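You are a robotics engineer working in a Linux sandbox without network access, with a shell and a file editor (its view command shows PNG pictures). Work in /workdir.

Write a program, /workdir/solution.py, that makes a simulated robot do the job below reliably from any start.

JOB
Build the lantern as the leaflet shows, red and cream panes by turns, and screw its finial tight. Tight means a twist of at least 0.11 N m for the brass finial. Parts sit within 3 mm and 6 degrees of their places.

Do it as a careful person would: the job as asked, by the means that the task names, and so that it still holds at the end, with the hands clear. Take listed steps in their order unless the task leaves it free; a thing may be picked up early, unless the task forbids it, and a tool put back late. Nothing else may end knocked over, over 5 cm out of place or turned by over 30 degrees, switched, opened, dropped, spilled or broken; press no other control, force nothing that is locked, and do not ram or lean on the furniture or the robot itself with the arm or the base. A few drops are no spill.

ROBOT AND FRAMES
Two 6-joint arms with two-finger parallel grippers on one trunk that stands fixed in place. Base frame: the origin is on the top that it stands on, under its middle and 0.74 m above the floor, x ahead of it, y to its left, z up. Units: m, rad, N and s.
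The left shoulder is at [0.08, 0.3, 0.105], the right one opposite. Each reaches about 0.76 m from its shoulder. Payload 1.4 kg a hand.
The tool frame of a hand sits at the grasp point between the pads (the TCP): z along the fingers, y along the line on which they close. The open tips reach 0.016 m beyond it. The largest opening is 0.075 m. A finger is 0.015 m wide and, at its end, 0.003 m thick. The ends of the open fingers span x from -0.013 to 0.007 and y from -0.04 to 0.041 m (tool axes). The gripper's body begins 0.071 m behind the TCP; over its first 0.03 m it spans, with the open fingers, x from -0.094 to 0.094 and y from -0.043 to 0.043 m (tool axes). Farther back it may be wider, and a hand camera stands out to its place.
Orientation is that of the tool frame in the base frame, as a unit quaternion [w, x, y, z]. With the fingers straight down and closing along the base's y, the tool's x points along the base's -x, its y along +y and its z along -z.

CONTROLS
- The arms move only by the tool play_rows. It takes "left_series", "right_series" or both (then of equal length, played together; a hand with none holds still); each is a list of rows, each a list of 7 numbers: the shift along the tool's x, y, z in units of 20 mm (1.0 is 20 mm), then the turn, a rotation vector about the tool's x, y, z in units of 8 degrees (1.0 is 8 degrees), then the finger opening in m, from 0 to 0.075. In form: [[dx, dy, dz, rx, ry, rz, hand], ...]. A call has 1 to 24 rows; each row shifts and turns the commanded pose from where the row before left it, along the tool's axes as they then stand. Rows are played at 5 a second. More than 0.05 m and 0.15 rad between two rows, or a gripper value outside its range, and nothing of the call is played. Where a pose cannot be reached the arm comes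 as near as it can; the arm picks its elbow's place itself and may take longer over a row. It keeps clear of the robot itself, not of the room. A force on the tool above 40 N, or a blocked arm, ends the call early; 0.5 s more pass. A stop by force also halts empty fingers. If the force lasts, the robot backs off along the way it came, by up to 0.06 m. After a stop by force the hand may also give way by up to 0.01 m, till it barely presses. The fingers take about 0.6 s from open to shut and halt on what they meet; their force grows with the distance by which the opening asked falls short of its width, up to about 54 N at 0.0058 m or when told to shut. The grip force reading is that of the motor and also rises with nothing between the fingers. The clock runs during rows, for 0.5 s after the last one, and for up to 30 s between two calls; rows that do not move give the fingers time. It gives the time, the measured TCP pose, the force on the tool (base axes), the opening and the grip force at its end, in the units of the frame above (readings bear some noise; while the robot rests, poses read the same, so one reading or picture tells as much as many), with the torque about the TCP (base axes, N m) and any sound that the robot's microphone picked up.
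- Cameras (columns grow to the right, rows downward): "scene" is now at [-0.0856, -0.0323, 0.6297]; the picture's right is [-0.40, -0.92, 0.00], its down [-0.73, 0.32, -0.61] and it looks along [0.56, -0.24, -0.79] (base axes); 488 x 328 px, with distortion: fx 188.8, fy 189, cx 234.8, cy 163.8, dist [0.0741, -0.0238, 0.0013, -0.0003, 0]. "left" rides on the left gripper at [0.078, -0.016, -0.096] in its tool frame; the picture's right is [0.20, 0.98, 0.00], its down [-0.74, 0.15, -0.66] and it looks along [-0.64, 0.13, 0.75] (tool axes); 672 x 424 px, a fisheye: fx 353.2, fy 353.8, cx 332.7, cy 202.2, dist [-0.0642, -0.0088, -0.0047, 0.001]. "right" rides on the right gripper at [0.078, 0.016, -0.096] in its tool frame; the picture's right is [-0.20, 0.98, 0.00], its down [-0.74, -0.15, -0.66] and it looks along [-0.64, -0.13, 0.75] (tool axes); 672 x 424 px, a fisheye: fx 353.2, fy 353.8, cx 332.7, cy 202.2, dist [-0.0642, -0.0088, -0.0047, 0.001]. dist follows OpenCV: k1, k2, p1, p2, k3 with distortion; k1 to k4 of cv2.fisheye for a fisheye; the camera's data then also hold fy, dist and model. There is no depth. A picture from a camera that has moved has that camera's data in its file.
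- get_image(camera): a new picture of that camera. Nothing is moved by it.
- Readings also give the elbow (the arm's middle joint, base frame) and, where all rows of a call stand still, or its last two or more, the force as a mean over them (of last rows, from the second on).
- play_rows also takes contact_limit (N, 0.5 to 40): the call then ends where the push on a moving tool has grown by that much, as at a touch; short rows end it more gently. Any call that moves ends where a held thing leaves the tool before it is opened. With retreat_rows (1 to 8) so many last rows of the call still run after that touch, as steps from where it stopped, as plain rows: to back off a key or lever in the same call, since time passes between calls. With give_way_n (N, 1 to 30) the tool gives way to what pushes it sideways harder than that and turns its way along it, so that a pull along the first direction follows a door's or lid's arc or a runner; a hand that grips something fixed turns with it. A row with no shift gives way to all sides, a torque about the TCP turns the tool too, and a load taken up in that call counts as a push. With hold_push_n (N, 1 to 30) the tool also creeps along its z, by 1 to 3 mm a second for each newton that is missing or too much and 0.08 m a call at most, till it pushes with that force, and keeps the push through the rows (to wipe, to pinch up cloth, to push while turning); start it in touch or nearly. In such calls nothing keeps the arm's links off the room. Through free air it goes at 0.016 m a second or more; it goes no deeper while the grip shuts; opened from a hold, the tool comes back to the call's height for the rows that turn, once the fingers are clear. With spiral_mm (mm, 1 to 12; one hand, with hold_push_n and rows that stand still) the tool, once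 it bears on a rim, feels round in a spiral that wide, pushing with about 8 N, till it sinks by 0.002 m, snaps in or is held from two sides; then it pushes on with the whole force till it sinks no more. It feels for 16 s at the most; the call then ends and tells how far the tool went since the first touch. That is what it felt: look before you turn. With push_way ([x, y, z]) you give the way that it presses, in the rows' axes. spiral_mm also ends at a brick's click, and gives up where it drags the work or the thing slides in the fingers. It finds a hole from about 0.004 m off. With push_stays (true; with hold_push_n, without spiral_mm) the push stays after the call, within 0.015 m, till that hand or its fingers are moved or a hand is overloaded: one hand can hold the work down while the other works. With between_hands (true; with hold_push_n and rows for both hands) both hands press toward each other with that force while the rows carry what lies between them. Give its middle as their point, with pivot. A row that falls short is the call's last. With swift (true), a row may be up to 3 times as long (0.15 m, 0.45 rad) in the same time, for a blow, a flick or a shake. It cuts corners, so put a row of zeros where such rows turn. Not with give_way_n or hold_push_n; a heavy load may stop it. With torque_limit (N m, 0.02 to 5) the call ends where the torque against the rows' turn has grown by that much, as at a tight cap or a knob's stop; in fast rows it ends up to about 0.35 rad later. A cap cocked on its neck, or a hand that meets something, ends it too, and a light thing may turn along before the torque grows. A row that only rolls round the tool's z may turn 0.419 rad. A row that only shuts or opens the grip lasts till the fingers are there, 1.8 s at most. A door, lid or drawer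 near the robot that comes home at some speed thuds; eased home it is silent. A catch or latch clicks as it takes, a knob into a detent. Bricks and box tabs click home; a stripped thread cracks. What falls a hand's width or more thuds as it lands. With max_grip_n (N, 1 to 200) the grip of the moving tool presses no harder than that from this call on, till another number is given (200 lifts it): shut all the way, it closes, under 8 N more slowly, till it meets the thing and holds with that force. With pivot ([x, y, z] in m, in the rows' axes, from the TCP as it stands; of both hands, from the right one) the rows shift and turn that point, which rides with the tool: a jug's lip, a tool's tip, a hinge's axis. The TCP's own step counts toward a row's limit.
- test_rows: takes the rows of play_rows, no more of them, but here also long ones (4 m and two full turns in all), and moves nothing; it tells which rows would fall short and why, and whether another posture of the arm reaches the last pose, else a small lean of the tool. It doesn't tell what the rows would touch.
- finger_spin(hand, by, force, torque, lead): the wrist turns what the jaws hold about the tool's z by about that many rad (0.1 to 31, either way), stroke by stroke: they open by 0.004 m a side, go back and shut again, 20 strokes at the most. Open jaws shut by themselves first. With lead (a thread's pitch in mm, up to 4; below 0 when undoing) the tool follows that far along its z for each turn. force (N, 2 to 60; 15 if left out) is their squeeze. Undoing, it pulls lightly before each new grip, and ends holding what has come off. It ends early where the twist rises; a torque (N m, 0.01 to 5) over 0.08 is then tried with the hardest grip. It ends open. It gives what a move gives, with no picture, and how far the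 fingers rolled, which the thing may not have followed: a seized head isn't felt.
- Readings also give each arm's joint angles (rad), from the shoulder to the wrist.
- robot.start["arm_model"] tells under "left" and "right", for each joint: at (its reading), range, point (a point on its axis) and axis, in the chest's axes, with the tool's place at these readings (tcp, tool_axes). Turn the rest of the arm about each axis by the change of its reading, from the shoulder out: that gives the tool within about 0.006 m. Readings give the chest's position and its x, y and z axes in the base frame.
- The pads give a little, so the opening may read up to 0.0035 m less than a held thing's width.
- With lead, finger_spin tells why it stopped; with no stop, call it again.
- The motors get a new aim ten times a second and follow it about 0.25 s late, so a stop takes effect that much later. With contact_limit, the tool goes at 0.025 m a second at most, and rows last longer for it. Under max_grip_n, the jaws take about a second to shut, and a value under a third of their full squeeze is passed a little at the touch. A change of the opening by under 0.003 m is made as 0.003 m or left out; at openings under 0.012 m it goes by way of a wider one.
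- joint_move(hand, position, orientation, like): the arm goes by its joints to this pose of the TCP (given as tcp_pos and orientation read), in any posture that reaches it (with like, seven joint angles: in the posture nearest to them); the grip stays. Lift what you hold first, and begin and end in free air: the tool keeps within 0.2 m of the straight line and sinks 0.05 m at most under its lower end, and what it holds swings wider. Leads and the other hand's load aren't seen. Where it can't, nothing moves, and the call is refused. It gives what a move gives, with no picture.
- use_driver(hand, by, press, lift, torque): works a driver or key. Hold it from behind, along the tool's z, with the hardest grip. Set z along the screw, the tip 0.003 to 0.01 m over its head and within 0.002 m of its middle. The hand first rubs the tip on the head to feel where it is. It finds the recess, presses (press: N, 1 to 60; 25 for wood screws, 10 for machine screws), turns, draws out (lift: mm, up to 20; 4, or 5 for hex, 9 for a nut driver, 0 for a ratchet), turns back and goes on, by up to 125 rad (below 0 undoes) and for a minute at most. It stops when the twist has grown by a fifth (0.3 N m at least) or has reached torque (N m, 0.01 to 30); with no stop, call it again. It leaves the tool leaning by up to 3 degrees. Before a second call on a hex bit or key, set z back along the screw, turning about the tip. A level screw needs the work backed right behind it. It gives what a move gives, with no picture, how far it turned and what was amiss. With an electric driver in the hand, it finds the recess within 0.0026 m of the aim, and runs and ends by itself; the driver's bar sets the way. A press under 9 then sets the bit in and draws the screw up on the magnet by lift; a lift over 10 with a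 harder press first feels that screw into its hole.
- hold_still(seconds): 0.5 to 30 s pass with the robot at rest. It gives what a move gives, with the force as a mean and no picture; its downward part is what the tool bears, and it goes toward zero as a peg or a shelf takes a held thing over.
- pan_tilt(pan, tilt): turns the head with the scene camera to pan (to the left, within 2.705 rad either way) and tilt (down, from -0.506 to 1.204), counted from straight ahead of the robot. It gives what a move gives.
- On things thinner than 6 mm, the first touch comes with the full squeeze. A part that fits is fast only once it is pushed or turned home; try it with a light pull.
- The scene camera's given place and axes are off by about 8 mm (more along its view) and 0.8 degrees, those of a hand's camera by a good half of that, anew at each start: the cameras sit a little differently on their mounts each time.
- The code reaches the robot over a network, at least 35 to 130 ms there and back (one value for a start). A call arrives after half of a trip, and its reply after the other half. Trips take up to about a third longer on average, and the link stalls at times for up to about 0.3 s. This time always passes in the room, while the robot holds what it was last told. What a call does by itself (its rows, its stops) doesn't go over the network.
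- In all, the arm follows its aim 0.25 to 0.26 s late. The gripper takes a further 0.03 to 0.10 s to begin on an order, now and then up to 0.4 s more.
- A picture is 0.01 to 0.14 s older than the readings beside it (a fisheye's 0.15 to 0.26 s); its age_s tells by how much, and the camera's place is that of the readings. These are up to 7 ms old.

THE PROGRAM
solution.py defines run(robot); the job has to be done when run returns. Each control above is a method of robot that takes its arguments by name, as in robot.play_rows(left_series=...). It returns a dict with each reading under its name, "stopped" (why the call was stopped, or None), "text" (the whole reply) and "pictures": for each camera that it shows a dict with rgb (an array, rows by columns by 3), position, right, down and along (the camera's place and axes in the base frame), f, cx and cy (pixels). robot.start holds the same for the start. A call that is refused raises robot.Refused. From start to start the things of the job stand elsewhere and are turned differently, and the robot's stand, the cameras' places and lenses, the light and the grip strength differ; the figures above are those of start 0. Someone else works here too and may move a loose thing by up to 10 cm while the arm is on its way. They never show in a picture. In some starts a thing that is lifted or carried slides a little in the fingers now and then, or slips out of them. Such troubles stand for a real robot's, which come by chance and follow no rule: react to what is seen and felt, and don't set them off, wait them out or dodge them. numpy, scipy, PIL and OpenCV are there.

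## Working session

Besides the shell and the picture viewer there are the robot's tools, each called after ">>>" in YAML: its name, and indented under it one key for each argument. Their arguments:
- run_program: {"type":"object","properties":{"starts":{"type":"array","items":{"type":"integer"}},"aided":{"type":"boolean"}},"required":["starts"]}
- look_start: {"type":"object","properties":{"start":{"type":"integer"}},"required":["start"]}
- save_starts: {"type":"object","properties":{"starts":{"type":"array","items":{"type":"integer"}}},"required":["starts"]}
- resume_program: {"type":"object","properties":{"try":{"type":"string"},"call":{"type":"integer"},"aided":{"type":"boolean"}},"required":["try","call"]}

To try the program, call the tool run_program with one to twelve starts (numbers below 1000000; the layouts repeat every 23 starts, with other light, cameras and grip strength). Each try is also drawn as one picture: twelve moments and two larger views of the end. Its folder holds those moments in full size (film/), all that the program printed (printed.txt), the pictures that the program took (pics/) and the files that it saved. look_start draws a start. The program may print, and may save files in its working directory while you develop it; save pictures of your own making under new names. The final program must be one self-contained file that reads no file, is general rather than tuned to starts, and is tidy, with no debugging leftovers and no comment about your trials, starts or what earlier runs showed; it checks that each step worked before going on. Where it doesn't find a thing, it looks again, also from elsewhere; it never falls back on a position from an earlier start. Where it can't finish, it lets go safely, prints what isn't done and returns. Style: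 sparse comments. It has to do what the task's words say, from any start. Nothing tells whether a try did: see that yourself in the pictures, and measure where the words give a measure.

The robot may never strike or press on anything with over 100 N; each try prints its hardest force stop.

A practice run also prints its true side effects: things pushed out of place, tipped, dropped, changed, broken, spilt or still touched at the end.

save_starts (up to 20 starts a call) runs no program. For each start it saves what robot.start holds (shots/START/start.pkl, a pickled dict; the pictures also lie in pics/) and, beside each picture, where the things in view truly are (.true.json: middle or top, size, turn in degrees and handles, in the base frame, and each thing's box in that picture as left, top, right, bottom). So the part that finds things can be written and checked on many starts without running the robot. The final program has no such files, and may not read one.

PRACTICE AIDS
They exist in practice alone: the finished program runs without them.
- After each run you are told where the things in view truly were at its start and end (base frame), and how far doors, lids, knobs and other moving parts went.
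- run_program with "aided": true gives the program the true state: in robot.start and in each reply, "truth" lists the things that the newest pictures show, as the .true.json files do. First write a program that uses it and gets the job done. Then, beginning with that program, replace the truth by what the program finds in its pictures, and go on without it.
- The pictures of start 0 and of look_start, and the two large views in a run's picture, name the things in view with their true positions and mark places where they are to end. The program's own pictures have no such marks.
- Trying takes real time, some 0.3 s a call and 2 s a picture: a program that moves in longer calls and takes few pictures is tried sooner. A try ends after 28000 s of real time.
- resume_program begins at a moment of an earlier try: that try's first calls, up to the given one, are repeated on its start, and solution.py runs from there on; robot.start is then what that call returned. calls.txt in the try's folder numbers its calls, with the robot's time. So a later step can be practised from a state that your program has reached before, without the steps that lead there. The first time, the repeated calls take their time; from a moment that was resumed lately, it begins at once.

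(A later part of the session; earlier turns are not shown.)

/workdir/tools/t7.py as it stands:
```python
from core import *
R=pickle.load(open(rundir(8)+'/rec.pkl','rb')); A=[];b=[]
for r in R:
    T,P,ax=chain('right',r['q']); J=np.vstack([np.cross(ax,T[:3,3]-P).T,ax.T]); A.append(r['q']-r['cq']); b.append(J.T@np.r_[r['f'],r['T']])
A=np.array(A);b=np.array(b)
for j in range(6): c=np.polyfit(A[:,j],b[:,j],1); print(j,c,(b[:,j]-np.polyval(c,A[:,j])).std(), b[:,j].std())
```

```bash
cd /workdir; ls; ls dev tools; wc -l src/*; cat tools/build.sh; cat dev/p22.py; cat /tmp/t7.py
```

```text
__pycache__
dev
pics
runs
shots
solution.py
src
src_040
src_041
src_043
src_047
src_050
start0
tools
view
dev:
drop.py
e1.py
e10.py
e2.py
e3.py
e4.py
e5.py
e6.py
e7.py
e8.py
e9.py
fin.py
hooks.py
lib0.py
lib1.py
p1.py
p10.py
p11.py
p12.py
p13.py
p14.py
p15.py
p16.py
p17.py
p18.py
p19.py
p2.py
p20.py
p21.py
p22.py
p3.py
p4.py
p5.py
p6.py
p7.py
p8.py
p9.py
trace.py

tools:
brief.py
build.sh
bundle.py
cam.py
core.py
crop.py
ed.py
ends.py
fake.py
feas.py
fitbase0.py
fits.py
held.py
kin.py
lf.py
logm.py
mont.py
off.py
panes.py
patt.py
patt2.py
pe.py
pm.py
pm2.py
reach.py
rec.py
rect.py
slant.py
slant2.py
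slides.py
st.py
stray1.py
stray2.py
surv.py
sweep.py
t1.py
t10.py
t11.py
t12.py
t13.py
t14.py
t15.py
t16.py
t17.py
t18.py
t19.py
t2.py
t20.py
t21.py
t22.py
t23.py
t24.py
t25.py
t26.py
t27.py
t28.py
t3.py
t30.py
t31.py
t32.py
t33.py
t34.py
t35.py
t36.py
t4.py
t5.py
t6.py
t7.py
t8.py
t9.py
topv.py
unused.py
wb.py
wb2.py
wb3.py
wb4.py
   170 src/a_geom.py
   382 src/b_vision.py
   212 src/c_models.py
   264 src/d_arm.py
   344 src/e_find.py
   161 src/f_plan.py
   285 src/g_work.py
   180 src/h_hand.py
   484 src/i_build.py
   133 src/j_finial.py
    81 src/k_job.py
     7 src/z_run.py
  2703 total
#!/bin/bash
cd /workdir
if [ -z "$1" ]; then cat src/[a-z]_*.py > solution.py; else cat src/[a-y]_*.py dev/hooks.py "${@/#/dev/}" > solution.py; fi
python3 -m py_compile solution.py
def probe(robot):
    robot=Counted(robot); w=Job(robot); NAME[0]='survey'
    y=[t for t in robot.start['truth'] if t['name']=='lantern base'][0]['centre'][1]
    class Enough(BaseException): pass
    if abs(y+.203)<.01:
        PLAN.update(pane=[None,5,None,None,4])
        _sp=w.straighten_panes
        def sp(): _sp(); raise Enough()
        w.straighten_panes=sp
    try:
        w.persevere(4); w.stand_down(); w.report(); say(offs(robot))
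    except Enough: say(offs(robot))
    except Exception as e:
        print('ERROR',NAME[0],repr(e)); say(traceback.format_exc()); say(offs(robot)); w.arm.picture()
    print(now(w.arm))
import sys; sys.path.insert(0,'/workdir/tools')
from sweep import *
for S,more in [(s,(0,0)) for s in (0,2,3,5,7,8,11,14,15,16,17,24,27)]+[(17,(0,.05)),(17,(-.05,0)),(17,(-.05,.05)),(0,(.05,0)),(0,(-.05,0)),(17,(.05,0)),(17,(0,.1))]:
    w=job(S,np.random.default_rng(1),more=more); w.other.errors=USUAL.copy(); w.candle.leave(pose(Z*FLOOR),w.base); t0=time.time(); t=w.handy_place()
    room=Room(w.arm,w.solids(w.base,w.candle)); ways=ways_to_pinch(Room(w.other,w.fixed,None,OPEN),shifted(t,Z*ROOF_Z))
    print(S,more,t[:2,3],'r %.2f b %.0f'%(radius_from('right',t[:3,3]),bearing_from('right',t[:3,3])/DEG),'clear %.3f'%room.gaps(moved_balls(BASE.balls,t),table=False).min(),[(round(m*1e3),round(length((x[0]-x[-1])[:3,3])*1e3)) for m,x in ways],'%.0fs'%(time.time()-t0))
```

```bash
cd /workdir; cat src/f_plan.py src/g_work.py
```

```text
# ---------------------------------------------------------------- keeping clear

@functools.lru_cache(64)
def hand_balls(opening):
    """Balls (x, y, z, radius) that outline the hand, in the tool's axes."""
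    rows = []
    for s in (-1, 1):
        c = finger_corners(opening, s)
        for i in range(len(c)):
            count = 2 + int((FINGER_BACK - FINGER[i, 1]) / 0.014)
            rows += [strung(c[i, 0], c[i, 2], count), strung(c[i, 1], c[i, 3], count)]
            if i:
                rows += [strung(c[i - 1, k], c[i, k], n)[1:-1] for k, n in enumerate((3, 3, 6, 3))]
    rows += [strung((-0.084, y, -0.074), (0.002, y, -0.074), 5, 0.012) for y in np.linspace(-0.04, 0.04, 5)]
    rows += [strung((-0.01, 0, -0.1), (0.07, 0.016, -0.1), 5, 0.007), [[0.083, 0.016, -0.1, 0.019]],
             strung((-0.044, 0, -0.11), (-0.044, 0, -0.17), 3, 0.038)]
    return np.vstack(rows)


def beside(balls, a, b):
    """The least distance of balls from a line between two points."""
    t = np.clip((balls[:, :3] - a) @ (b - a) / length(b - a) ** 2, 0, 1)
    return float((np.linalg.norm(balls[:, :3] - a - np.outer(t, b - a), axis=1) - balls[:, 3]).min())


class Room:
    """Convex solids on the table, and what the hand carries."""

    def __init__(self, arm, solids, load=None, opening=None):
        self.arm, self.stand, self.load = arm, arm.stand(), load
        self.stacks = {count: np.float32(np.vstack([s for s in solids if len(s) == count]) * [1, 1, 1, -1])
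                       for count in set(map(len, solids))}
        self.balls = hand_balls(round(arm.opening if opening is None else opening, 3)) * [1, SIGN[arm.side], 1, 1]
        if load is not None:
            self.balls = np.vstack([self.balls, load])

    def gaps(self, balls, table=True):
        points = np.ones((4, len(balls)), np.float32)
        points[:3] = balls[:, :3].T
        gaps = [(planes @ points).reshape(-1, count, len(balls)).max(1).min(0) for count, planes in self.stacks.items()]
        return np.min(gaps + [points[2]] * table, 0) - balls[:, 3]

    def clearance(self, q):
        t, p, _ = chain(self.arm.side, self.arm.links(q))
        hand = moved_balls(self.balls, self.stand @ t)
        p = apply(self.stand, p)
        limbs = [strung(p[1], p[2], 8, 0.034)[2:], strung(p[2], p[3], 8, 0.036), strung(p[3], p[4], 3, 0.04)]
        own = min(beside(hand, p[1], p[2]), beside(hand, p[0] * [1, 1, 0], p[0] + 0.02 * Z)) - 0.046
        return min(float(self.gaps(np.vstack([hand] + limbs)).min()), own, length(p[4] - p[1]) - 0.125)

    def route(self, start, goal, margin):
        """Motor angles that lead from start to goal, or None."""
        ends = [(q, min(self.clearance(q), margin) - 0.002) for q in (start, goal)]

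        def free(a, b):
            t, span = 0.0, apart(a, b)
            while t < 1:
                q = a + (b - a) * t
                spare = self.clearance(q) - min([margin] + [c + 0.12 * apart(q, e) for e, c in ends])
                if spare < 0:
                    return False
                t += max(spare, 0.008) / (span + 1e-9)
            return True

        if free(start, goal):
            return [goal]
        rng = np.random.default_rng(0)
        path = self.explore(start, goal, free, rng)
        if path and self.load is not None:
            paths = [path] + [self.explore(start, goal, free, rng, rise) for rise in (0.2, 0.4)]
            path = min((self.lowered(p, free, rng, 200) for p in paths if p), key=lambda p: p[0])[1]
            path = self.lowered(path, free, rng, 600)[1]
        return path and path[1:]

    def explore(self, start, goal, free, rng, rise=1.0):
        trees = [[(start, None)], [(goal, None)]]
        for n in range(1200):
            q = self.sample(rng, start, goal, min(1.0, 0.3 + n / 100), rise)
            if q is None:
                continue
            joined = []
            for tree in trees:
                near = sorted(tree, key=lambda node: apart(node[0], q))[:3]
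                parent = next((node for node in near if free(node[0], q)), None)
                if parent is not None:
                    tree.append((q, parent))
                    joined.append(tree[-1])
            if len(joined) == 2:
                return shortened(lineage(joined[0])[::-1] + lineage(joined[1])[1:], free)
        return None

    def lowered(self, path, free, rng, tries):
        """Bends a path so that the load keeps low and near the straight way; gives its cost too."""
        def carried(q):
            return apply(self.arm.tool_at(q), self.load[:, :3].mean(0))

        def toll(q):
            return 1 + beside(np.r_[carried(q), 0][None], *ends) / 0.02 + (0.04 / max(self.clearance(q), MM)) ** 2

        def cost(qs, tolls):
            return sum((apart(a, b) * (s + t)) ** 2 for a, b, s, t in zip(qs, qs[1:], tolls, tolls[1:]))

        path, ends = list(path), (carried(path[0]), carried(path[-1]) + MM)
        while len(path) < 8:
            k = np.argmax([apart(a, b) for a, b in zip(path, path[1:])])
            path.insert(k + 1, (path[k] + path[k + 1]) / 2)
        tolls = [toll(q) for q in path]
        for k in rng.integers(1, len(path) - 1, tries):
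            a, old, b = path[k - 1:k + 2]
            q = old + rng.uniform() ** 2 * (0.5 * (a + b) - old + rng.normal(0, 0.12, 6))
            near = [tolls[k - 1], toll(q), tolls[k + 1]]
            better = cost([a, q, b], near) < cost([a, old, b], tolls[k - 1:k + 2])
            if better and leeway(q) > 0.03 and free(a, q) and free(q, b):
                path[k], tolls[k] = q, near[1]
        return cost(path, tolls), path

    def sample(self, rng, start, goal, wide, rise):
        t = self.arm.tool_at(start + (goal - start) * np.clip(rng.uniform(-0.4, 1.4), 0, 1))
        p = t[:3, 3] + wide * np.r_[rng.normal(0, 0.07, 2), rise * rng.uniform(-0.02, 0.2)]
        t = pose(p, rot(bearing(bearing_from(self.arm.side, p) - 90 * DEG) * rng.uniform(-5, 45) * DEG * wide * rise)
                 @ rot(Z * rng.normal(0, 0.6 * wide)) @ t[:3, :3])
        q, room = self.arm.motors(t)
        return q if room > 0.02 and self.clearance(q) > 0.004 else None


def apart(a, b):
    """At most how far any point of the hand moves between two sets of motor angles."""
    return length((a - b) * [0.5, 0.5, 0.5, 0.4, 0.35, 0.15])


def lineage(node):
    return [node[0]] + (lineage(node[1]) if node[1] is not None else [])


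def shortened(path, free):
    for _ in range(2):
        path = [q for a, b in zip(path, path[1:]) for q in (a, (a + b) / 2)] + path[-1:]
        out, i = [path[0]], 0
        while i < len(path) - 1:
            i = next((k for k in range(len(path) - 1, i + 1, -1) if free(path[i], path[k])), i + 1)
            out.append(path[i])
        path = out
    return path


def eased(arm, tool):
    """The tool pose, leaned as little as the joints need to get there."""
    axis = bearing(bearing_from(arm.side, tool[:3, 3]) - 90 * DEG)
    leaned = [turned(tool, axis * a * DEG, tool[:3, 3]) for a in (0, 2, -2, 4, -4, 6, -6, 8, 10, 12, 14, 16)]
    return next((t for t in leaned if arm.motors(t)[1] > 0.02), tool)


def views_of(arm, point, distances):
    """Tool poses from which the camera sees a point in the open part of its picture."""
    around = bearing_from(arm.side, point)
    ray = arm.mount()[:3, :3] @ unit([0, -0.22, 1])
    for yaw, tilt, out, distance in itertools.product(range(-100, 101, 20), (-20, -5, 10, 25), (0, 10, 20), distances):
        r = rot(bearing(around - 90 * DEG) * out * DEG) @ hand_axes(around + yaw * DEG, tilt * DEG)
        yield pose(point - r @ (arm.mount()[:3, 3] + ray * distance), r)


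# ---------------------------------------------------------------- the workplace

class Part:
    """A loose part with its pose, or one that sits on a host."""

    def __init__(self, name, model, t=None, host=None):
        self.name, self.model = name, model
        self.leave(t, host)

    def leave(self, t, host=None):
        self.place, self.host, self.astray = t, host, False

    @property
    def pose(self):
        return placed(self.place, self.host)

    def solids(self):
        return [moved_solid(s, self.pose) for s in self.model.solids]


class Lost(Trouble):
    """A part is not where it was."""

    def __init__(self, part):
        super().__init__(f"the {part.name} is not where it was")
        part.astray = True


def placed(t, host):
    return t if host is None else host.pose @ t


def level(t):
    return flat(t[0, 3], t[1, 3], heading(t[:3, 0]))


def found(t, name):
    if t is None:
        raise Trouble(f"the {name} is not to be seen")
    return t


def reaching(side, radius, around, z, yaw=0, tilt=0, out=0):
    """A tool pose by its radius and bearing from the shoulder; angles in degrees."""
    p = shoulder(side) * [1, 1, 0] + bearing(around * DEG) * radius + z * Z
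    return pose(p, rot(bearing((around - 90) * DEG) * out * DEG) @ hand_axes((around + yaw) * DEG, tilt * DEG))


SURVEY = ([(0.15, a, 0.195, 0, 14) for a in (-50, -15, 20, 55)]
          + [(0.25, a, 0.205, -80, 0, 15) for a in (55, 20, -15)]
          + [(0.25, a, 0.205, 80, 0, 15) for a in (-15, -50, -85)]
          + [(0.36, a, 0.205, 80, 0, 20) for a in (-50, -20, 15)])
ROUGH = np.r_[[6 * MM] * 3, [1.2 * DEG] * 3]
WIDE = (8, 6, 5, 4, 3, 2, 2, 1.5)


class Workplace:
    """Knows where everything is, and moves a hand among it."""

    def __init__(self, robot):
        self.arm, self.other = Arm(robot, "right"), Arm(robot, "left")
        self.base, self.roof = Part("base", BASE), Part("roof", ROOF)
        self.candle, self.finial = Part("candle", CANDLE), Part("finial", FINIAL)
        self.rack, self.post_rack = Part("pane rack", PANE_RACK), Part("post rack", POST_RACK)
        self.parts, self.posts, self.panes, self.fixed = [], [], [], []
        self.held = self.in_hand = None
        self.offsets = itertools.cycle((0, 12, -12, 6, -6))

    def known(self, *without):
        """The parts that are thought to be where they were last seen."""
        return [p for p in self.parts if p not in without and self.held not in (p, p.host or p)
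                and (p is self.base or not p.astray or self.held is not None)]

    def solids(self, *without):
        return self.fixed + self.other.bulk() + [s for p in self.known(*without) for s in p.solids()]

    def built(self):
        return [p for p in self.parts if self.base in (p, p.host)]

    def racked(self):
        return [p for p in self.panes if p.host is self.rack and p is not self.held]

    def lantern(self):
        """A model of the base with what is built on it."""
        m = Model().include(BASE, np.eye(4))
        for part in self.parts:
            if part.host is self.base and part.name in ("post", "roof"):
                m.include(part.model, part.place)
            elif part.host is self.base:
                m.solids += [moved_solid(s, part.place) for s in part.model.solids]
        return m

    def covers(self, pic, *without):
        """The solids that may hide something in a picture."""
        carried = self.held is not None and self.held not in without
        return self.solids(*without) + ([moved_solid(s, pic.tool @ self.in_hand) for s in self.held.model.solids]
                                        if carried else [])

    def room(self, *without, opening=None):
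        load = None if self.held is None else moved_balls(self.held.model.balls, self.in_hand)
        return Room(self.arm, self.solids(*without), load, opening)

    def way_to(self, tool):
        room, (goal, spare) = self.room(), self.arm.motors(tool)
        if spare <= -0.005:
            return None
        margin = 0.012 if self.held in self.panes else 0.018 + self.arm.doubt
        return room.route(self.arm.q, goal, margin) or room.route(self.arm.q, goal, 0.009)

    def travel(self, tool):
        path = self.way_to(tool)
        if not path:
            raise Trouble("no free way for the hand")
        if not self.arm.follow([q for q in path for _ in range(2)][:-1], 0.5 if self.held in self.panes else 1.0):
            self.arm.play([])
            self.check_grip()
            raise Trouble("the hand was stopped on its way")

    def check_grip(self):
        if self.held is not None and self.arm.width < 0.002:
            part, self.held, self.arm.load = self.held, None, 0.0
            part.leave(self.arm.tool @ self.in_hand)
            raise Lost(part)

    def open_to(self, opening):
        """Sets the empty fingers, once nothing stands in their way."""
        rooms = [self.room(opening=o) for o in np.linspace(self.arm.opening, opening, 4)]
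        for _ in range(5):
            if min(room.clearance(self.arm.q) for room in rooms) < min(0.005, rooms[0].clearance(self.arm.q)) - MM:
                self.arm.slide(eased(self.arm, shifted(self.arm.tool, Z * 0.015)), rest=0)
        self.arm.opening = opening

    def viewpoints(self, point, count, distances, without):
        """Free tool poses that show a point from different sides."""
        room, others, options, chosen = self.room(), self.solids(*without), [], []
        for t in views_of(self.arm, point, distances):
            q, spare = self.arm.motors(t)
            eye = (t @ self.arm.mount())[:3, 3]
            if spare > 0.03 and room.clearance(q) > 0.02 and not hidden(point[None], eye, others, 0.004)[0]:
                options.append((t, q, unit(eye - point)))
        while options and len(chosen) < count:
            best = max(options, key=lambda o: min([length(o[2] - c[2]) for c in chosen] + [9])
                       - 0.1 * apart(o[1], self.arm.q))
            chosen.append(best)
            options = [o for o in options if length(o[2] - best[2]) > 0.15]
        return [t for t, _, _ in sorted(chosen, key=lambda c: c[1][5])]

    def pictures_of(self, point, count, distances=(0.16, 0.2), without=()):
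        pics = []
        for t in self.viewpoints(point, count, distances, without):
            self.travel(t)
            pics.append(self.arm.picture())
        return pics

    def rise(self):
        """Takes both hands up from where they start, and the left one aside."""
        for arm in (self.other, self.arm):
            p = arm.tool[:3, 3]
            around = bearing_from(arm.side, p) / DEG
            arm.slide(reaching(arm.side, radius_from(arm.side, p) - 0.02, around, 0.165, 0, 8), rest=0)
            aside = 40 if arm.side == "left" else around
            arm.follow([arm.motors(reaching(arm.side, 0.24, aside, 0.225, 0, 19))[0]], rest=0)

    def look_round(self):
        """Pictures of the whole table from above, each time from other places."""
        pics, offset = [], next(self.offsets)
        for radius, around, *rest in SURVEY:
            tool = eased(self.arm, reaching("right", radius, around + offset, *rest))
            q = self.arm.motors(tool)[0]
            if not self.fixed:
                self.arm.follow([q])
            elif self.room().clearance(q) > 0.012 and self.way_to(tool):
                self.travel(tool)
            else:
                continue
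            pics.append(self.arm.picture(18 if self.arm.doubt else 6))
            if self.held is not None:
                blind_out(pics[-1], moved_balls(self.held.model.balls, pics[-1].tool @ self.in_hand))
        return pics

    def sightings(self, pics, part, others=()):
        fits = [(p, fit(p, part.model, part.pose, ROUGH, WIDE, others)) for p in pics]
        return [(p, f) for p, f in fits if f.seen > 120 and f.match > 0.55]

    def survey(self):
        """Finds all parts, and learns the arm's errors from how base and roof look from different sides."""
        arm, pics = self.arm, self.look_round()
        gains = TABLE_COLOUR / table_colour(pics)
        arm.gains = arm.gains * gains
        for pic in pics:
            pic.balance(gains)
        fingers = camera_on_hand("right", pics[:6])
        if fingers:
            arm.errors[MOUNT] = gap(CAMERA["right"], fingers[0])

        def adjust(*sightings):
            found(sightings[0] or None, "base")
            places = calibrate(arm, [seen for seen in sightings if seen], fingers)
            for part, t in zip((self.base, self.roof), places):
                part.leave(t)
            for p in pics:
                arm.place(p)

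        for pic in pics:
            arm.place(pic, 8)
        base, loose = self.base, [self.roof, self.candle, self.finial]
        adjust([(p, f) for p in pics for f in [spot_base(p)] if f])
        adjust(self.sightings(pics, base))
        table = TableMap(pics)
        self.list_racks(table, [base])
        for part in loose:
            part.leave(found(self.seek(part, table), part.name))
            self.parts.append(part)
        pics += self.pictures_of(apply(base.pose, 0.025 * Z), 5, (0.19,), [base])
        if fit(pics[-1], BASE, base.pose, ROUGH, WIDE, self.solids(base)).match < 0.35:
            raise Lost(base)
        for _ in range(2):
            adjust(*(self.sightings(pics, p, self.solids(p)) for p in (base, self.roof)))
        self.list_racks(TableMap(pics), [base] + loose)

    def list_racks(self, table, loose):
        """Notes both racks with their stock, and the leaflet, the other kit and the trunk as things to keep off."""
        posts = level(found(find_post_rack(table), "post rack"))
        panes = level(found(find_pane_rack(table), "pane rack"))
        self.post_rack.leave(posts)
        self.rack.leave(panes)
        self.posts = [Part("post", POST, posts @ t) for t in POST_PLACES]
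        self.panes = [Part("pane", RED, t, self.rack) for t in PANE_PLACES]
        self.posts.sort(key=lambda p: p.pose[:2, 3] @ (0.3, 1))
        self.panes.sort(key=lambda p: p.pose[0, 3])
        self.parts = loose + self.posts + self.panes
        leaflet = pose(X * (self.panes[-1].pose[0, 3] + 0.062), rot(Y * 15 * DEG))
        self.fixed = [moved_solid(POST_RACK.solids[-1], posts), moved_solid(PANE_RACK.solids[-1], panes),
                      box_solid((0, -1, -0.1), (0.3, 1, 0.5), leaflet),
                      box_solid((0.12, posts[1, 3] + 0.1, 0), (1, 1, 0.07)),
                      box_solid((-0.075, -0.045, 0), (0.015, 0.045, 0.7))]
        reds = np.array([redness(table.pics, p.pose, self.solids(p)) for p in self.panes])
        if np.isnan(reds).any() or np.sort(reds)[3] - np.sort(reds)[2] < 0.15:
            raise Trouble("red and cream panes can't be told apart")
        for k in np.argsort(reds)[:3]:
            self.panes[k].model = CREAM

    def seek(self, part, table):
        """Searches the table for a part."""
        near = [p for p in (self.base, self.roof) if p is not part and p is not self.held and p in self.parts]
        if part is self.base:
            taken = [(p.pose[:3, 3], 0.14) for p in near if p.host is None]
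            t = find_hexagon(table, self.lantern(), self.solids(*self.built()), taken)
            return t if t is None else same_turn(t, part.pose)
        others = self.solids(part)
        if part is self.roof:
            return find_hexagon(table, ROOF, others, [(self.base.pose[:3, 3], 0.14)])
        if part is self.candle:
            return find_candle(table, others, [])
        if part is self.finial:
            return find_finial(table, others, [(self.base.pose[:3, 3], 0.09)])
        return None

    def scour(self, part, pics):
        """Finds a part that has fallen or been knocked over, and looks at it from close by."""
        model, others, before = part.model, self.solids(part), part.pose
        known = [moved_balls(p.model.balls, p.pose) for p in self.known(part) if model is not CANDLE or p.model is CREAM]
        fits, tried = [refine(pics, model, t, others) for t in [before] + strays(pics, model, known, before[:3, 3])], []
        for match, t in sorted(fits, key=lambda f: -f[0]):
            middle = apply(t, model.middle)
            if match > 0.4 and len(tried) < 3 and all(length(middle - p) > 0.01 for p in tried):
                tried.append(middle)
                part.leave(t)
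                match, t = refine(pics + self.pictures_of(middle, 4, without=[part]), model, t, others)
                if match > 0.56:
                    return t if part.name in ("pane", "roof") else t @ flat(0, 0, heading(-t[2]))
        part.leave(before)
        raise Lost(part)

    def locate(self, part, table):
        """Looks for a part where it was, and then all over the table."""
        if part.host is not None or part.name not in ("post", "pane"):
            model, own = (self.lantern(), self.built()) if part is self.base else (part.model, [part])
            t = best_of([confirm(table.pics, model, [part.pose], ROUGH / 3, self.solids(*own), 20)], 1.0, 0.5)
            if t is not None:
                return part.leave(t if part.host is None else part.place, part.host)
        t = self.seek(part, table)
        part.leave(self.scour(part, table.pics) if t is None and part is not self.base else found(t, part.name))
```

```bash
cd /workdir; cat src/h_hand.py src/j_finial.py src/k_job.py src/z_run.py
```

```text
# ---------------------------------------------------------------- picking and placing

def spin(a):
    return flat(0, 0, a * DEG)


def hold(height, tilt, back=0.0, yaw=0.0):
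    """A tool pose in a part's axes; angles in degrees."""
    return spin(yaw) @ pose((-back, 0, height), hand_axes(0, tilt * DEG))


def pane_hold(height, tilt):
    """Beyond a tilt of 15 degrees the camera no longer sees the pane's foot."""
    return hold(height, tilt, 0.016 - tilt * 0.0005, 90)


def tip_hold(height, tilt, reach):
    """A hold on a lying part, in which the fingertips come so far beyond its middle."""
    tips = 0.016 * abs(np.sin(tilt * DEG)) + 0.006 * abs(np.cos(tilt * DEG))
    return hold(height, tilt, np.sign(tilt) * (tips - reach))


def tip_holds(model, heights, reaches):
    """Those at all angles in which the part stays clear of the palm."""
    tilts = (-130, -116, -103, -90, -76, -62, -50, -35, -20, 20, 35, 45, 56, 64, 76, 90, 103, 116, 124)
    holds = [(abs(t) / 30 - 150 * r + 15 * (heights[0] - h), tip_hold(h, t, r))
             for h, r, t in itertools.product(heights, reaches, tilts)]
    return [(cost, g) for cost, g in holds if moved_balls(model.balls, inv(g))[:, 2].min() > -0.048]


# How a part is gripped and seated. holds are (cost, tool pose) choices, turns the motions that leave the part the same,
# depth how far it goes into its seat, and play how far off it may land there, across the fingers and along them.
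Grasp = collections.namedtuple("Grasp", "holds turns width opening force depth play spread weight", defaults=[0.0])

ROUND = [spin(a) for a in range(0, 360, 15)]
GRASPS = {
    "base": Grasp([(abs(t - 4) / 20, hold(0.0378, t)) for t in (-4, 4, 12)], ROUND,
                  0.0462, 0.062, 40, 0.012, None, ON_TABLE, 5.0),
    "candle": Grasp([(abs(t - 8) / 20, hold(0.04, t)) for t in (-8, 0, 8, 16, 24)], ROUND,
                    0.038, 0.06, 20, 0.009, (1.2 * MM, 1.2 * MM), ON_TABLE),
    "post": Grasp([(abs(t - 10) / 20 + 250 * (h - 0.133), hold(h, t)) for t in range(2, 27, 4) for h in (0.133, 0.143)],
                  ROUND, 0.0126, 0.032, 45, 0.012, (1.6 * MM, 1.6 * MM), np.r_[3 * MM, 3 * MM, MM, DEG, DEG, DEG]),
    "pane": Grasp([(abs(t - 10) / 20 + 1.2 * (t > 15) + cost, pane_hold(h, t))
                   for t in range(0, 26, 5) for cost, h in ((0, 0.114), (0.5, 0.122), (1.5, 0.106))], ROUND[::12],
                  0.005, 0.032, 50, 0.013, (0.6 * MM, 1.1 * MM),
                  np.r_[3 * MM, 3 * MM, MM, 0.3 * DEG, 2 * DEG, 1.5 * DEG]),
    "roof": Grasp([(abs(t - 20) / 20, hold(0.056, t, 0, yaw)) for t in (14, 20, 26, 32) for yaw in (0, 15, 30, 45)],
                  ROUND[::4], 0.0296, 0.05, 50, 0.012, (1.5 * MM, 1.5 * MM), ON_TABLE, 2.0),
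    "finial": Grasp([(abs(t - 52) / 20, hold(0.017, t, 0.008)) for t in (34, 40, 46, 52, 58, 64)], ROUND,
                    0.0248, 0.048, 30, 0.0035, (0.9 * MM, 0.9 * MM), ON_ITS_SIDE),
}

# Grasps that only serve to put a part down another way.
FALLEN = np.r_[3 * MM, 3 * MM, 0.7 * MM, 0.3 * DEG, 0.3 * DEG, 2 * DEG]
MAKESHIFTS = {name: [GRASPS[name]._replace(**change) for change in changes] for name, changes in {
    "candle": [dict(holds=tip_holds(CANDLE, [0.035], [0.008]), spread=ON_ITS_SIDE)],
    "post": [dict(holds=tip_holds(POST, [0.118, 0.09], [0.004, 0.01]), spread=FALLEN,
                  turns=ROUND + [t @ upended(POST) for t in ROUND])],
    "pane": [dict(holds=[(10 * (0.11 - h), hold(h, t, 0.004, 90)) for t in (10, 20) for h in (0.106, 0.096, 0.086)]),
             dict(holds=[(cost + 5, g) for cost, g in tip_holds(RED, [0.12, 0.09, 0.05, 0.012], [0.0005, 0.007])],
                  width=PANE[1], opening=0.066, force=20, spread=FALLEN)],
    "finial": [dict(holds=[(0, hold(0.014, 90, 0.008) @ spin(roll)) for roll in (0, 180)])],
}.items()}

EAVE = BASE_R * np.cos(30 * DEG)
PINCHES = [spin(side) @ pose((EAVE + 0.008, 0, 0.015), hand_axes(np.pi, 90 * DEG)) @ spin(roll)
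           for side in range(30, 360, 60) for roll in (-90, 90)]


def squeezed(in_hand, flat_sided):
    """A part's pose in the tool's axes, once the pads have centred it."""
    side, z = in_hand[:3, np.abs(in_hand[1, :2]).argmax()], in_hand[:3, 2]
    t = turned(in_hand, swing(side, Y * np.sign(side[1])) if flat_sided else swing(z, z * [1, 0, 1]), np.zeros(3))
    return shifted(t, -Y * t[1, 3])


def between_pads(in_hand, wobble):
    """The covariance of a held part's pose; it slides and turns mostly in the pads' plane."""
    root = spread_at(np.eye(4), [1.5 * MM, 0.6 * MM, 1.5 * MM, wobble, DEG, wobble], in_hand)
    return root @ root.T


class Search:
    """Where a seat may lie from where it was seen, given the taps that missed it."""
    STEP = 0.2 * MM

    def __init__(self, play):
        steps = np.arange(-30, 31) * self.STEP
        self.grid, self.play = np.stack(np.meshgrid(steps, steps, indexing="ij"), -1), np.array(play)
        far = ((self.grid / [0.7 * MM, 1.2 * MM]) ** 2).sum(-1)
        self.odds, self.taps = np.exp(-far / 2) + 0.05 * np.exp(-far / 12), 0

    def hits(self, at):
        return 0.85 * np.exp(-0.7 * (((self.grid - at) / self.play) ** 2).sum(-1) ** 2)

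    def missed(self, at):
        self.odds *= 1 - self.hits(at)
        self.taps += 1

    def best(self):
        merit = cv2.filter2D(self.odds, -1, self.hits(0.0), borderType=cv2.BORDER_CONSTANT)
        return self.grid[np.unravel_index(merit.argmax(), merit.shape)]


def way_out(arm, tool):
    return [eased(arm, shifted(tool, Z * h)) for h in (0.012, 0.024, 0.036)]


def backed(tool, back, aside=0.0):
    return tool @ pose((aside, 0, -back))


def ways_to_pinch(room, roof):
    """(merit, tool poses) choices that lead the left hand to the roof's eave, the roomiest first."""
    ways = []
    for g, (share, first, second) in itertools.product(PINCHES, ((1.0, 0.11, 0.08), (0.3, 0.075, 0.055))):
        tools = [backed(roof @ g, *step) for step in ((first, 0.02), (second, 0.02), (0.03, 0.0), (0.0, 0.0))]
        space = min(min(0.2 * spare, room.clearance(q)) for q, spare in map(room.arm.motors, tools))
        if space > 0.008:
            ways.append((share * space, tools))
    return sorted(ways, key=lambda way: -way[0])


def strain(room, tools):
    """How near tool poses come to the arm's limits and to other things; infinite where they fail."""
    solved = [room.arm.motors(t) for t in tools]
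    spare = min(s for _, s in solved)
    if spare < 0.005:
        return np.inf
    clear = min(room.clearance(q) for q, _ in solved)
    if clear < 0.0015:
        return np.inf
    q = solved[0][0]
    return (max(0.0, 0.05 / spare - 0.5) + max(0.0, 0.008 / clear - 0.7) + 0.1 * abs(q[5])
            + 2 * max(0.0, 62 * DEG - q[2]))


def easiest(options, strain_of):
    """Of (cost, option) pairs, the least sum of cost and strain, and its option."""
    best = (np.inf, None)
    for cost, option in sorted(options, key=lambda o: o[0]):
        if cost >= best[0]:
            break
        best = min(best, (cost + strain_of(option), option), key=lambda b: b[0])
    return best


class Reach:
    """How hard it is for the hand to hold a part with one grasp."""

    def __init__(self, arm, solids, grasp):
        self.arm, self.grasp = arm, grasp
        self.open, self.shut = (Room(arm, solids, None, opening) for opening in (grasp.opening, grasp.width))

    def effort(self, tool):
        """The strain of coming to the part with open fingers, and of lifting it out of its fit with shut ones."""
        near = strain(self.open, [tool, shifted(tool, Z * (self.grasp.depth + 0.005))])
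        if np.isinf(near):
            return near
        return near + 0.5 * (strain(self.open, way_out(self.arm, tool)) + strain(self.shut, [tool]))

    def turn(self, t, g):
        """The least effort of a hold on the part at a pose, and the turn of the part that gives it."""
        return easiest([(0, s) for s in self.grasp.turns], lambda s: self.effort(t @ s @ g))

    def holds_at(self, t):
        """The (cost, hold) choices that work at a pose."""
        holds = [(cost + self.turn(t, g)[0], g) for cost, g in self.grasp.holds]
        return [(cost, g) for cost, g in holds if cost < np.inf]

    def hold(self, start, target):
        """The easiest tool pose, in the part's axes, that takes it from one pose to another; or None."""
        def both_ends(g):
            cost = self.turn(start, g)[0]
            return cost if np.isinf(cost) else cost + self.turn(target, g)[0]

        g = easiest(self.grasp.holds, both_ends)[1]
        return g if g is None else self.turn(start, g)[1] @ g


# ---------------------------------------------------------------- the finial

UNKNOWN_ARM = np.r_[[18 * MM] * 3, [4 * DEG] * 3]
TURNING = hold(0.02, 44, 0.005)
THREAD, TIGHT = 0.0065, 0.21


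class Fitter(Builder):
    def __init__(self, robot):
        super().__init__(robot)
        self.steadied = self.tight = False
        self.pinches_tried = itertools.count()

    @contextlib.contextmanager
    def left_hand(self):
        self.arm, self.other = self.other, self.arm
        try:
            yield self.arm
        finally:
            self.arm, self.other = self.other, self.arm

    def steady_roof(self):
        """The frame sways, so the left hand holds the roof by its eave while the finial is turned."""
        self.open_to(OPEN)
        self.travel(reaching("right", 0.25, bearing_from("right", self.base.pose[:3, 3]) / DEG - 55, 0.2, 0, 15))
        with self.left_hand() as arm:
            ways = ways_to_pinch(Room(arm, self.solids(*self.built()), None, OPEN), self.roof.pose)
            if not ways:
                raise Trouble("the left hand can't get at the roof")
            *way, pinch = ways[next(self.pinches_tried) % len(ways)][1]
            self.learn_left_arm(way)
            self.open_to(0.024)
            arm.sync()
            for back in (0.02, 0.0, -0.003):
                arm.slide(backed(pinch, back), step=0.004, pace=0.15, rest=0)
                arm.settle(backed(pinch, back))
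                arm.play([], rest=2)
                f = fit(arm.picture(), self.lantern(), self.base.pose, NEARBY, WIDE)
                arm.origin = self.base.pose @ inv(f.pose) @ arm.origin
                if back > 0:
                    continue
                self.steadied = 0.002 < arm.grip(0, max_grip_n=50, rest=6) < 0.008
                if self.steadied:
                    return
                arm.grip(0.024)
        raise Trouble("the left hand gets no hold of the roof")

    def learn_left_arm(self, way):
        """Learns the left arm's errors from how the lantern looks on the way to it."""
        arm = self.arm
        arm.grip(OPEN)
        pics, seen = [arm.picture(18)], []
        for tool in way:
            self.travel(tool)
            pic = arm.picture(10)
            f = hunt(pic, self.lantern(), self.base.pose, pic.pose, UNKNOWN_ARM / (3 if seen else 1))
            if f.seen < 120 or f.match < 0.36:
                raise Lost(self.base)
            pics, seen = pics + [pic], seen + [(pic, f)]
            place, = calibrate(arm, [seen], camera_on_hand("left", pics))
            arm.origin = level(self.base.pose) @ inv(place) @ arm.origin

    def withdraw_left(self):
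        with self.left_hand() as arm:
            if self.steadied:
                arm.relax()
                arm.grip(0.009, rest=6)
                arm.grip(0.022, rest=2)
                self.steadied = False
            if arm.tool[2, 2] > -0.5:
                arm.slide(backed(arm.tool, 0.05), step=0.005, pace=0.2, rest=0)
                self.travel(reaching("left", 0.24, 10, 0.225, 0, 19))

    def see_finial(self):
        """How far the finial stands above the hub."""
        pic = self.arm.picture()
        self.see_roof(pic)
        f = fit(pic, FINIAL, self.finial.pose, np.r_[0.5 * MM, 0.5 * MM, 2 * MM, [0.3 * DEG] * 3], WIDE)
        if f.match > 0.35:
            self.finial.leave(pose(Z * max(HUB_TOP, (inv(self.roof.pose) @ f.pose)[2, 3])), self.roof)
        return self.finial.place[2, 3] - HUB_TOP

    def round_finial(self, yaw):
        p = apply(self.base.pose, Z * (ROOF_Z + 0.001 + self.finial.place[2, 3]))
        return flat(p[0], p[1], bearing_from("right", p) + yaw * DEG, p[2]) @ TURNING

    def swing_to(self, yaw, **options):
        now = wrap(heading(self.arm.tool[:3, 2]) - heading(self.round_finial(0)[:3, 2])) / DEG
        yaws = np.linspace(now, yaw, 2 + int(abs(yaw - now) / 4.5))[1:]
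        return self.arm.follow([self.arm.motors(self.round_finial(y))[0] for y in yaws], rest=0, **options)

    def stroke(self, start, end, pace):
        """Turns the finial by one swing of the wrist; true where the twist stops it."""
        arm = self.arm
        self.swing_to(start)
        arm.steer(ORIGIN, self.round_finial(start)[:3, 3], [MM, 1.5 * MM, 1.5 * MM])
        held = abs(arm.grip(0, max_grip_n=28, rest=5) - 2 * FINIAL_R) < 0.004
        halted = held and not self.swing_to(end, pace=pace, torque_limit=TIGHT)
        stopped = halted and "torque" in (arm.reply["stopped"] or "")
        arm.relax()
        arm.grip(0.042, rest=3)
        if not held:
            raise Lost(self.finial)
        return stopped

    def screw_finial(self):
        self.open_to(0.042)
        self.travel(self.round_finial(30))
        stops = 0
        for n in range(48):
            if stops or n % 4 == 0:
                self.arm.sync()
                left = self.see_finial()
            if stops and left > 0.001:
                self.stroke(-40, 52, 0.5)
                stops = 0
            stops = stops + 1 if self.stroke(54, -42, 1.0 if left > 0.0018 else 0.5) else 0
            if stops == 2:
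                self.tight = True
                return self.lift_hand()
        raise Trouble("the finial doesn't come tight")

    def fit_finial(self):
        seat = pose(Z * (HUB_TOP + THREAD))
        if not self.steadied:
            self.steady_roof()
        if self.finial.host is None:
            if self.held is None:
                self.fetch(self.finial, self.roof.pose @ seat)
            self.put(seat, self.roof)
        self.screw_finial()


# ---------------------------------------------------------------- the whole job

class Job(Fitter):
    def __init__(self, robot):
        super().__init__(robot)
        self.mishaps = (Trouble, robot.Refused, ValueError, LookupError)
        self.surveyed = False

    def regain(self):
        """After a mishap, lifts the hand and looks where the loose parts are now."""
        self.arm.sync()
        with contextlib.suppress(Lost):
            self.check_grip()
        self.lift_hand()
        if not self.steadied:
            self.withdraw_left()
        if not self.surveyed:
            return
        if self.held is None:
            self.open_to(OPEN)
        table = TableMap(self.look_round())
        self.check_grip()
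        if self.held is not self.base:
            self.locate(self.base, table)
            if self.roof.host is None:
                self.check_posts(table.pics)
        for part in self.parts:
            movable = part in (self.roof, self.candle, self.finial) and part.host is None
            if part is not self.held and (movable or part.astray):
                self.locate(part, table)

    def work(self):
        """Takes the job up wherever it stands."""
        if not self.surveyed:
            self.survey()
            self.surveyed = True
        self.build_frame()
        self.fit_finial()

    def persevere(self, patience=6):
        """Works on through setbacks, until so many have come in a row with nothing gained."""
        most, setbacks = -1, 0
        while setbacks < patience:
            try:
                if setbacks:
                    self.regain()
                else:
                    self.rise()
                return self.work()
            except self.mishaps as mishap:
                print(f"Setback: {mishap}.")
                setbacks = 1 if len(self.built()) > most else setbacks + 1
                most = max(most, len(self.built()))

    def stand_down(self):
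        """Puts down what is still held, and takes both hands away."""
        with contextlib.suppress(*self.mishaps):
            self.check_grip()
            if self.held is not None:
                self.put_away()
        with contextlib.suppress(*self.mishaps):
            if self.held is not None:
                self.arm.lower(ORIGIN, 0.02)
                self.let_go(self.arm.tool @ self.in_hand)
        with contextlib.suppress(*self.mishaps):
            self.withdraw_left()
        with contextlib.suppress(*self.mishaps):
            if self.surveyed:
                aside = bearing_from("right", self.base.pose[:3, 3]) / DEG - 60
                self.travel(reaching("right", 0.22, aside, 0.22, 0, 19))

    def report(self):
        loose = collections.Counter(p.name for p in self.parts if p.host in (None, self.rack) and p is not self.base)
        if self.tight:
            print("The lantern is built and its finial is tight.")
        elif self.surveyed:
            print("Not done:", *(f"{count} x {name} not fitted," for name, count in loose.items()), "finial not tight.")
        else:
            print("Not done: the parts were not all found, so nothing is built.")


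def run(robot):
    job = Job(robot)
    job.persevere()
    job.stand_down()
    job.report()
```

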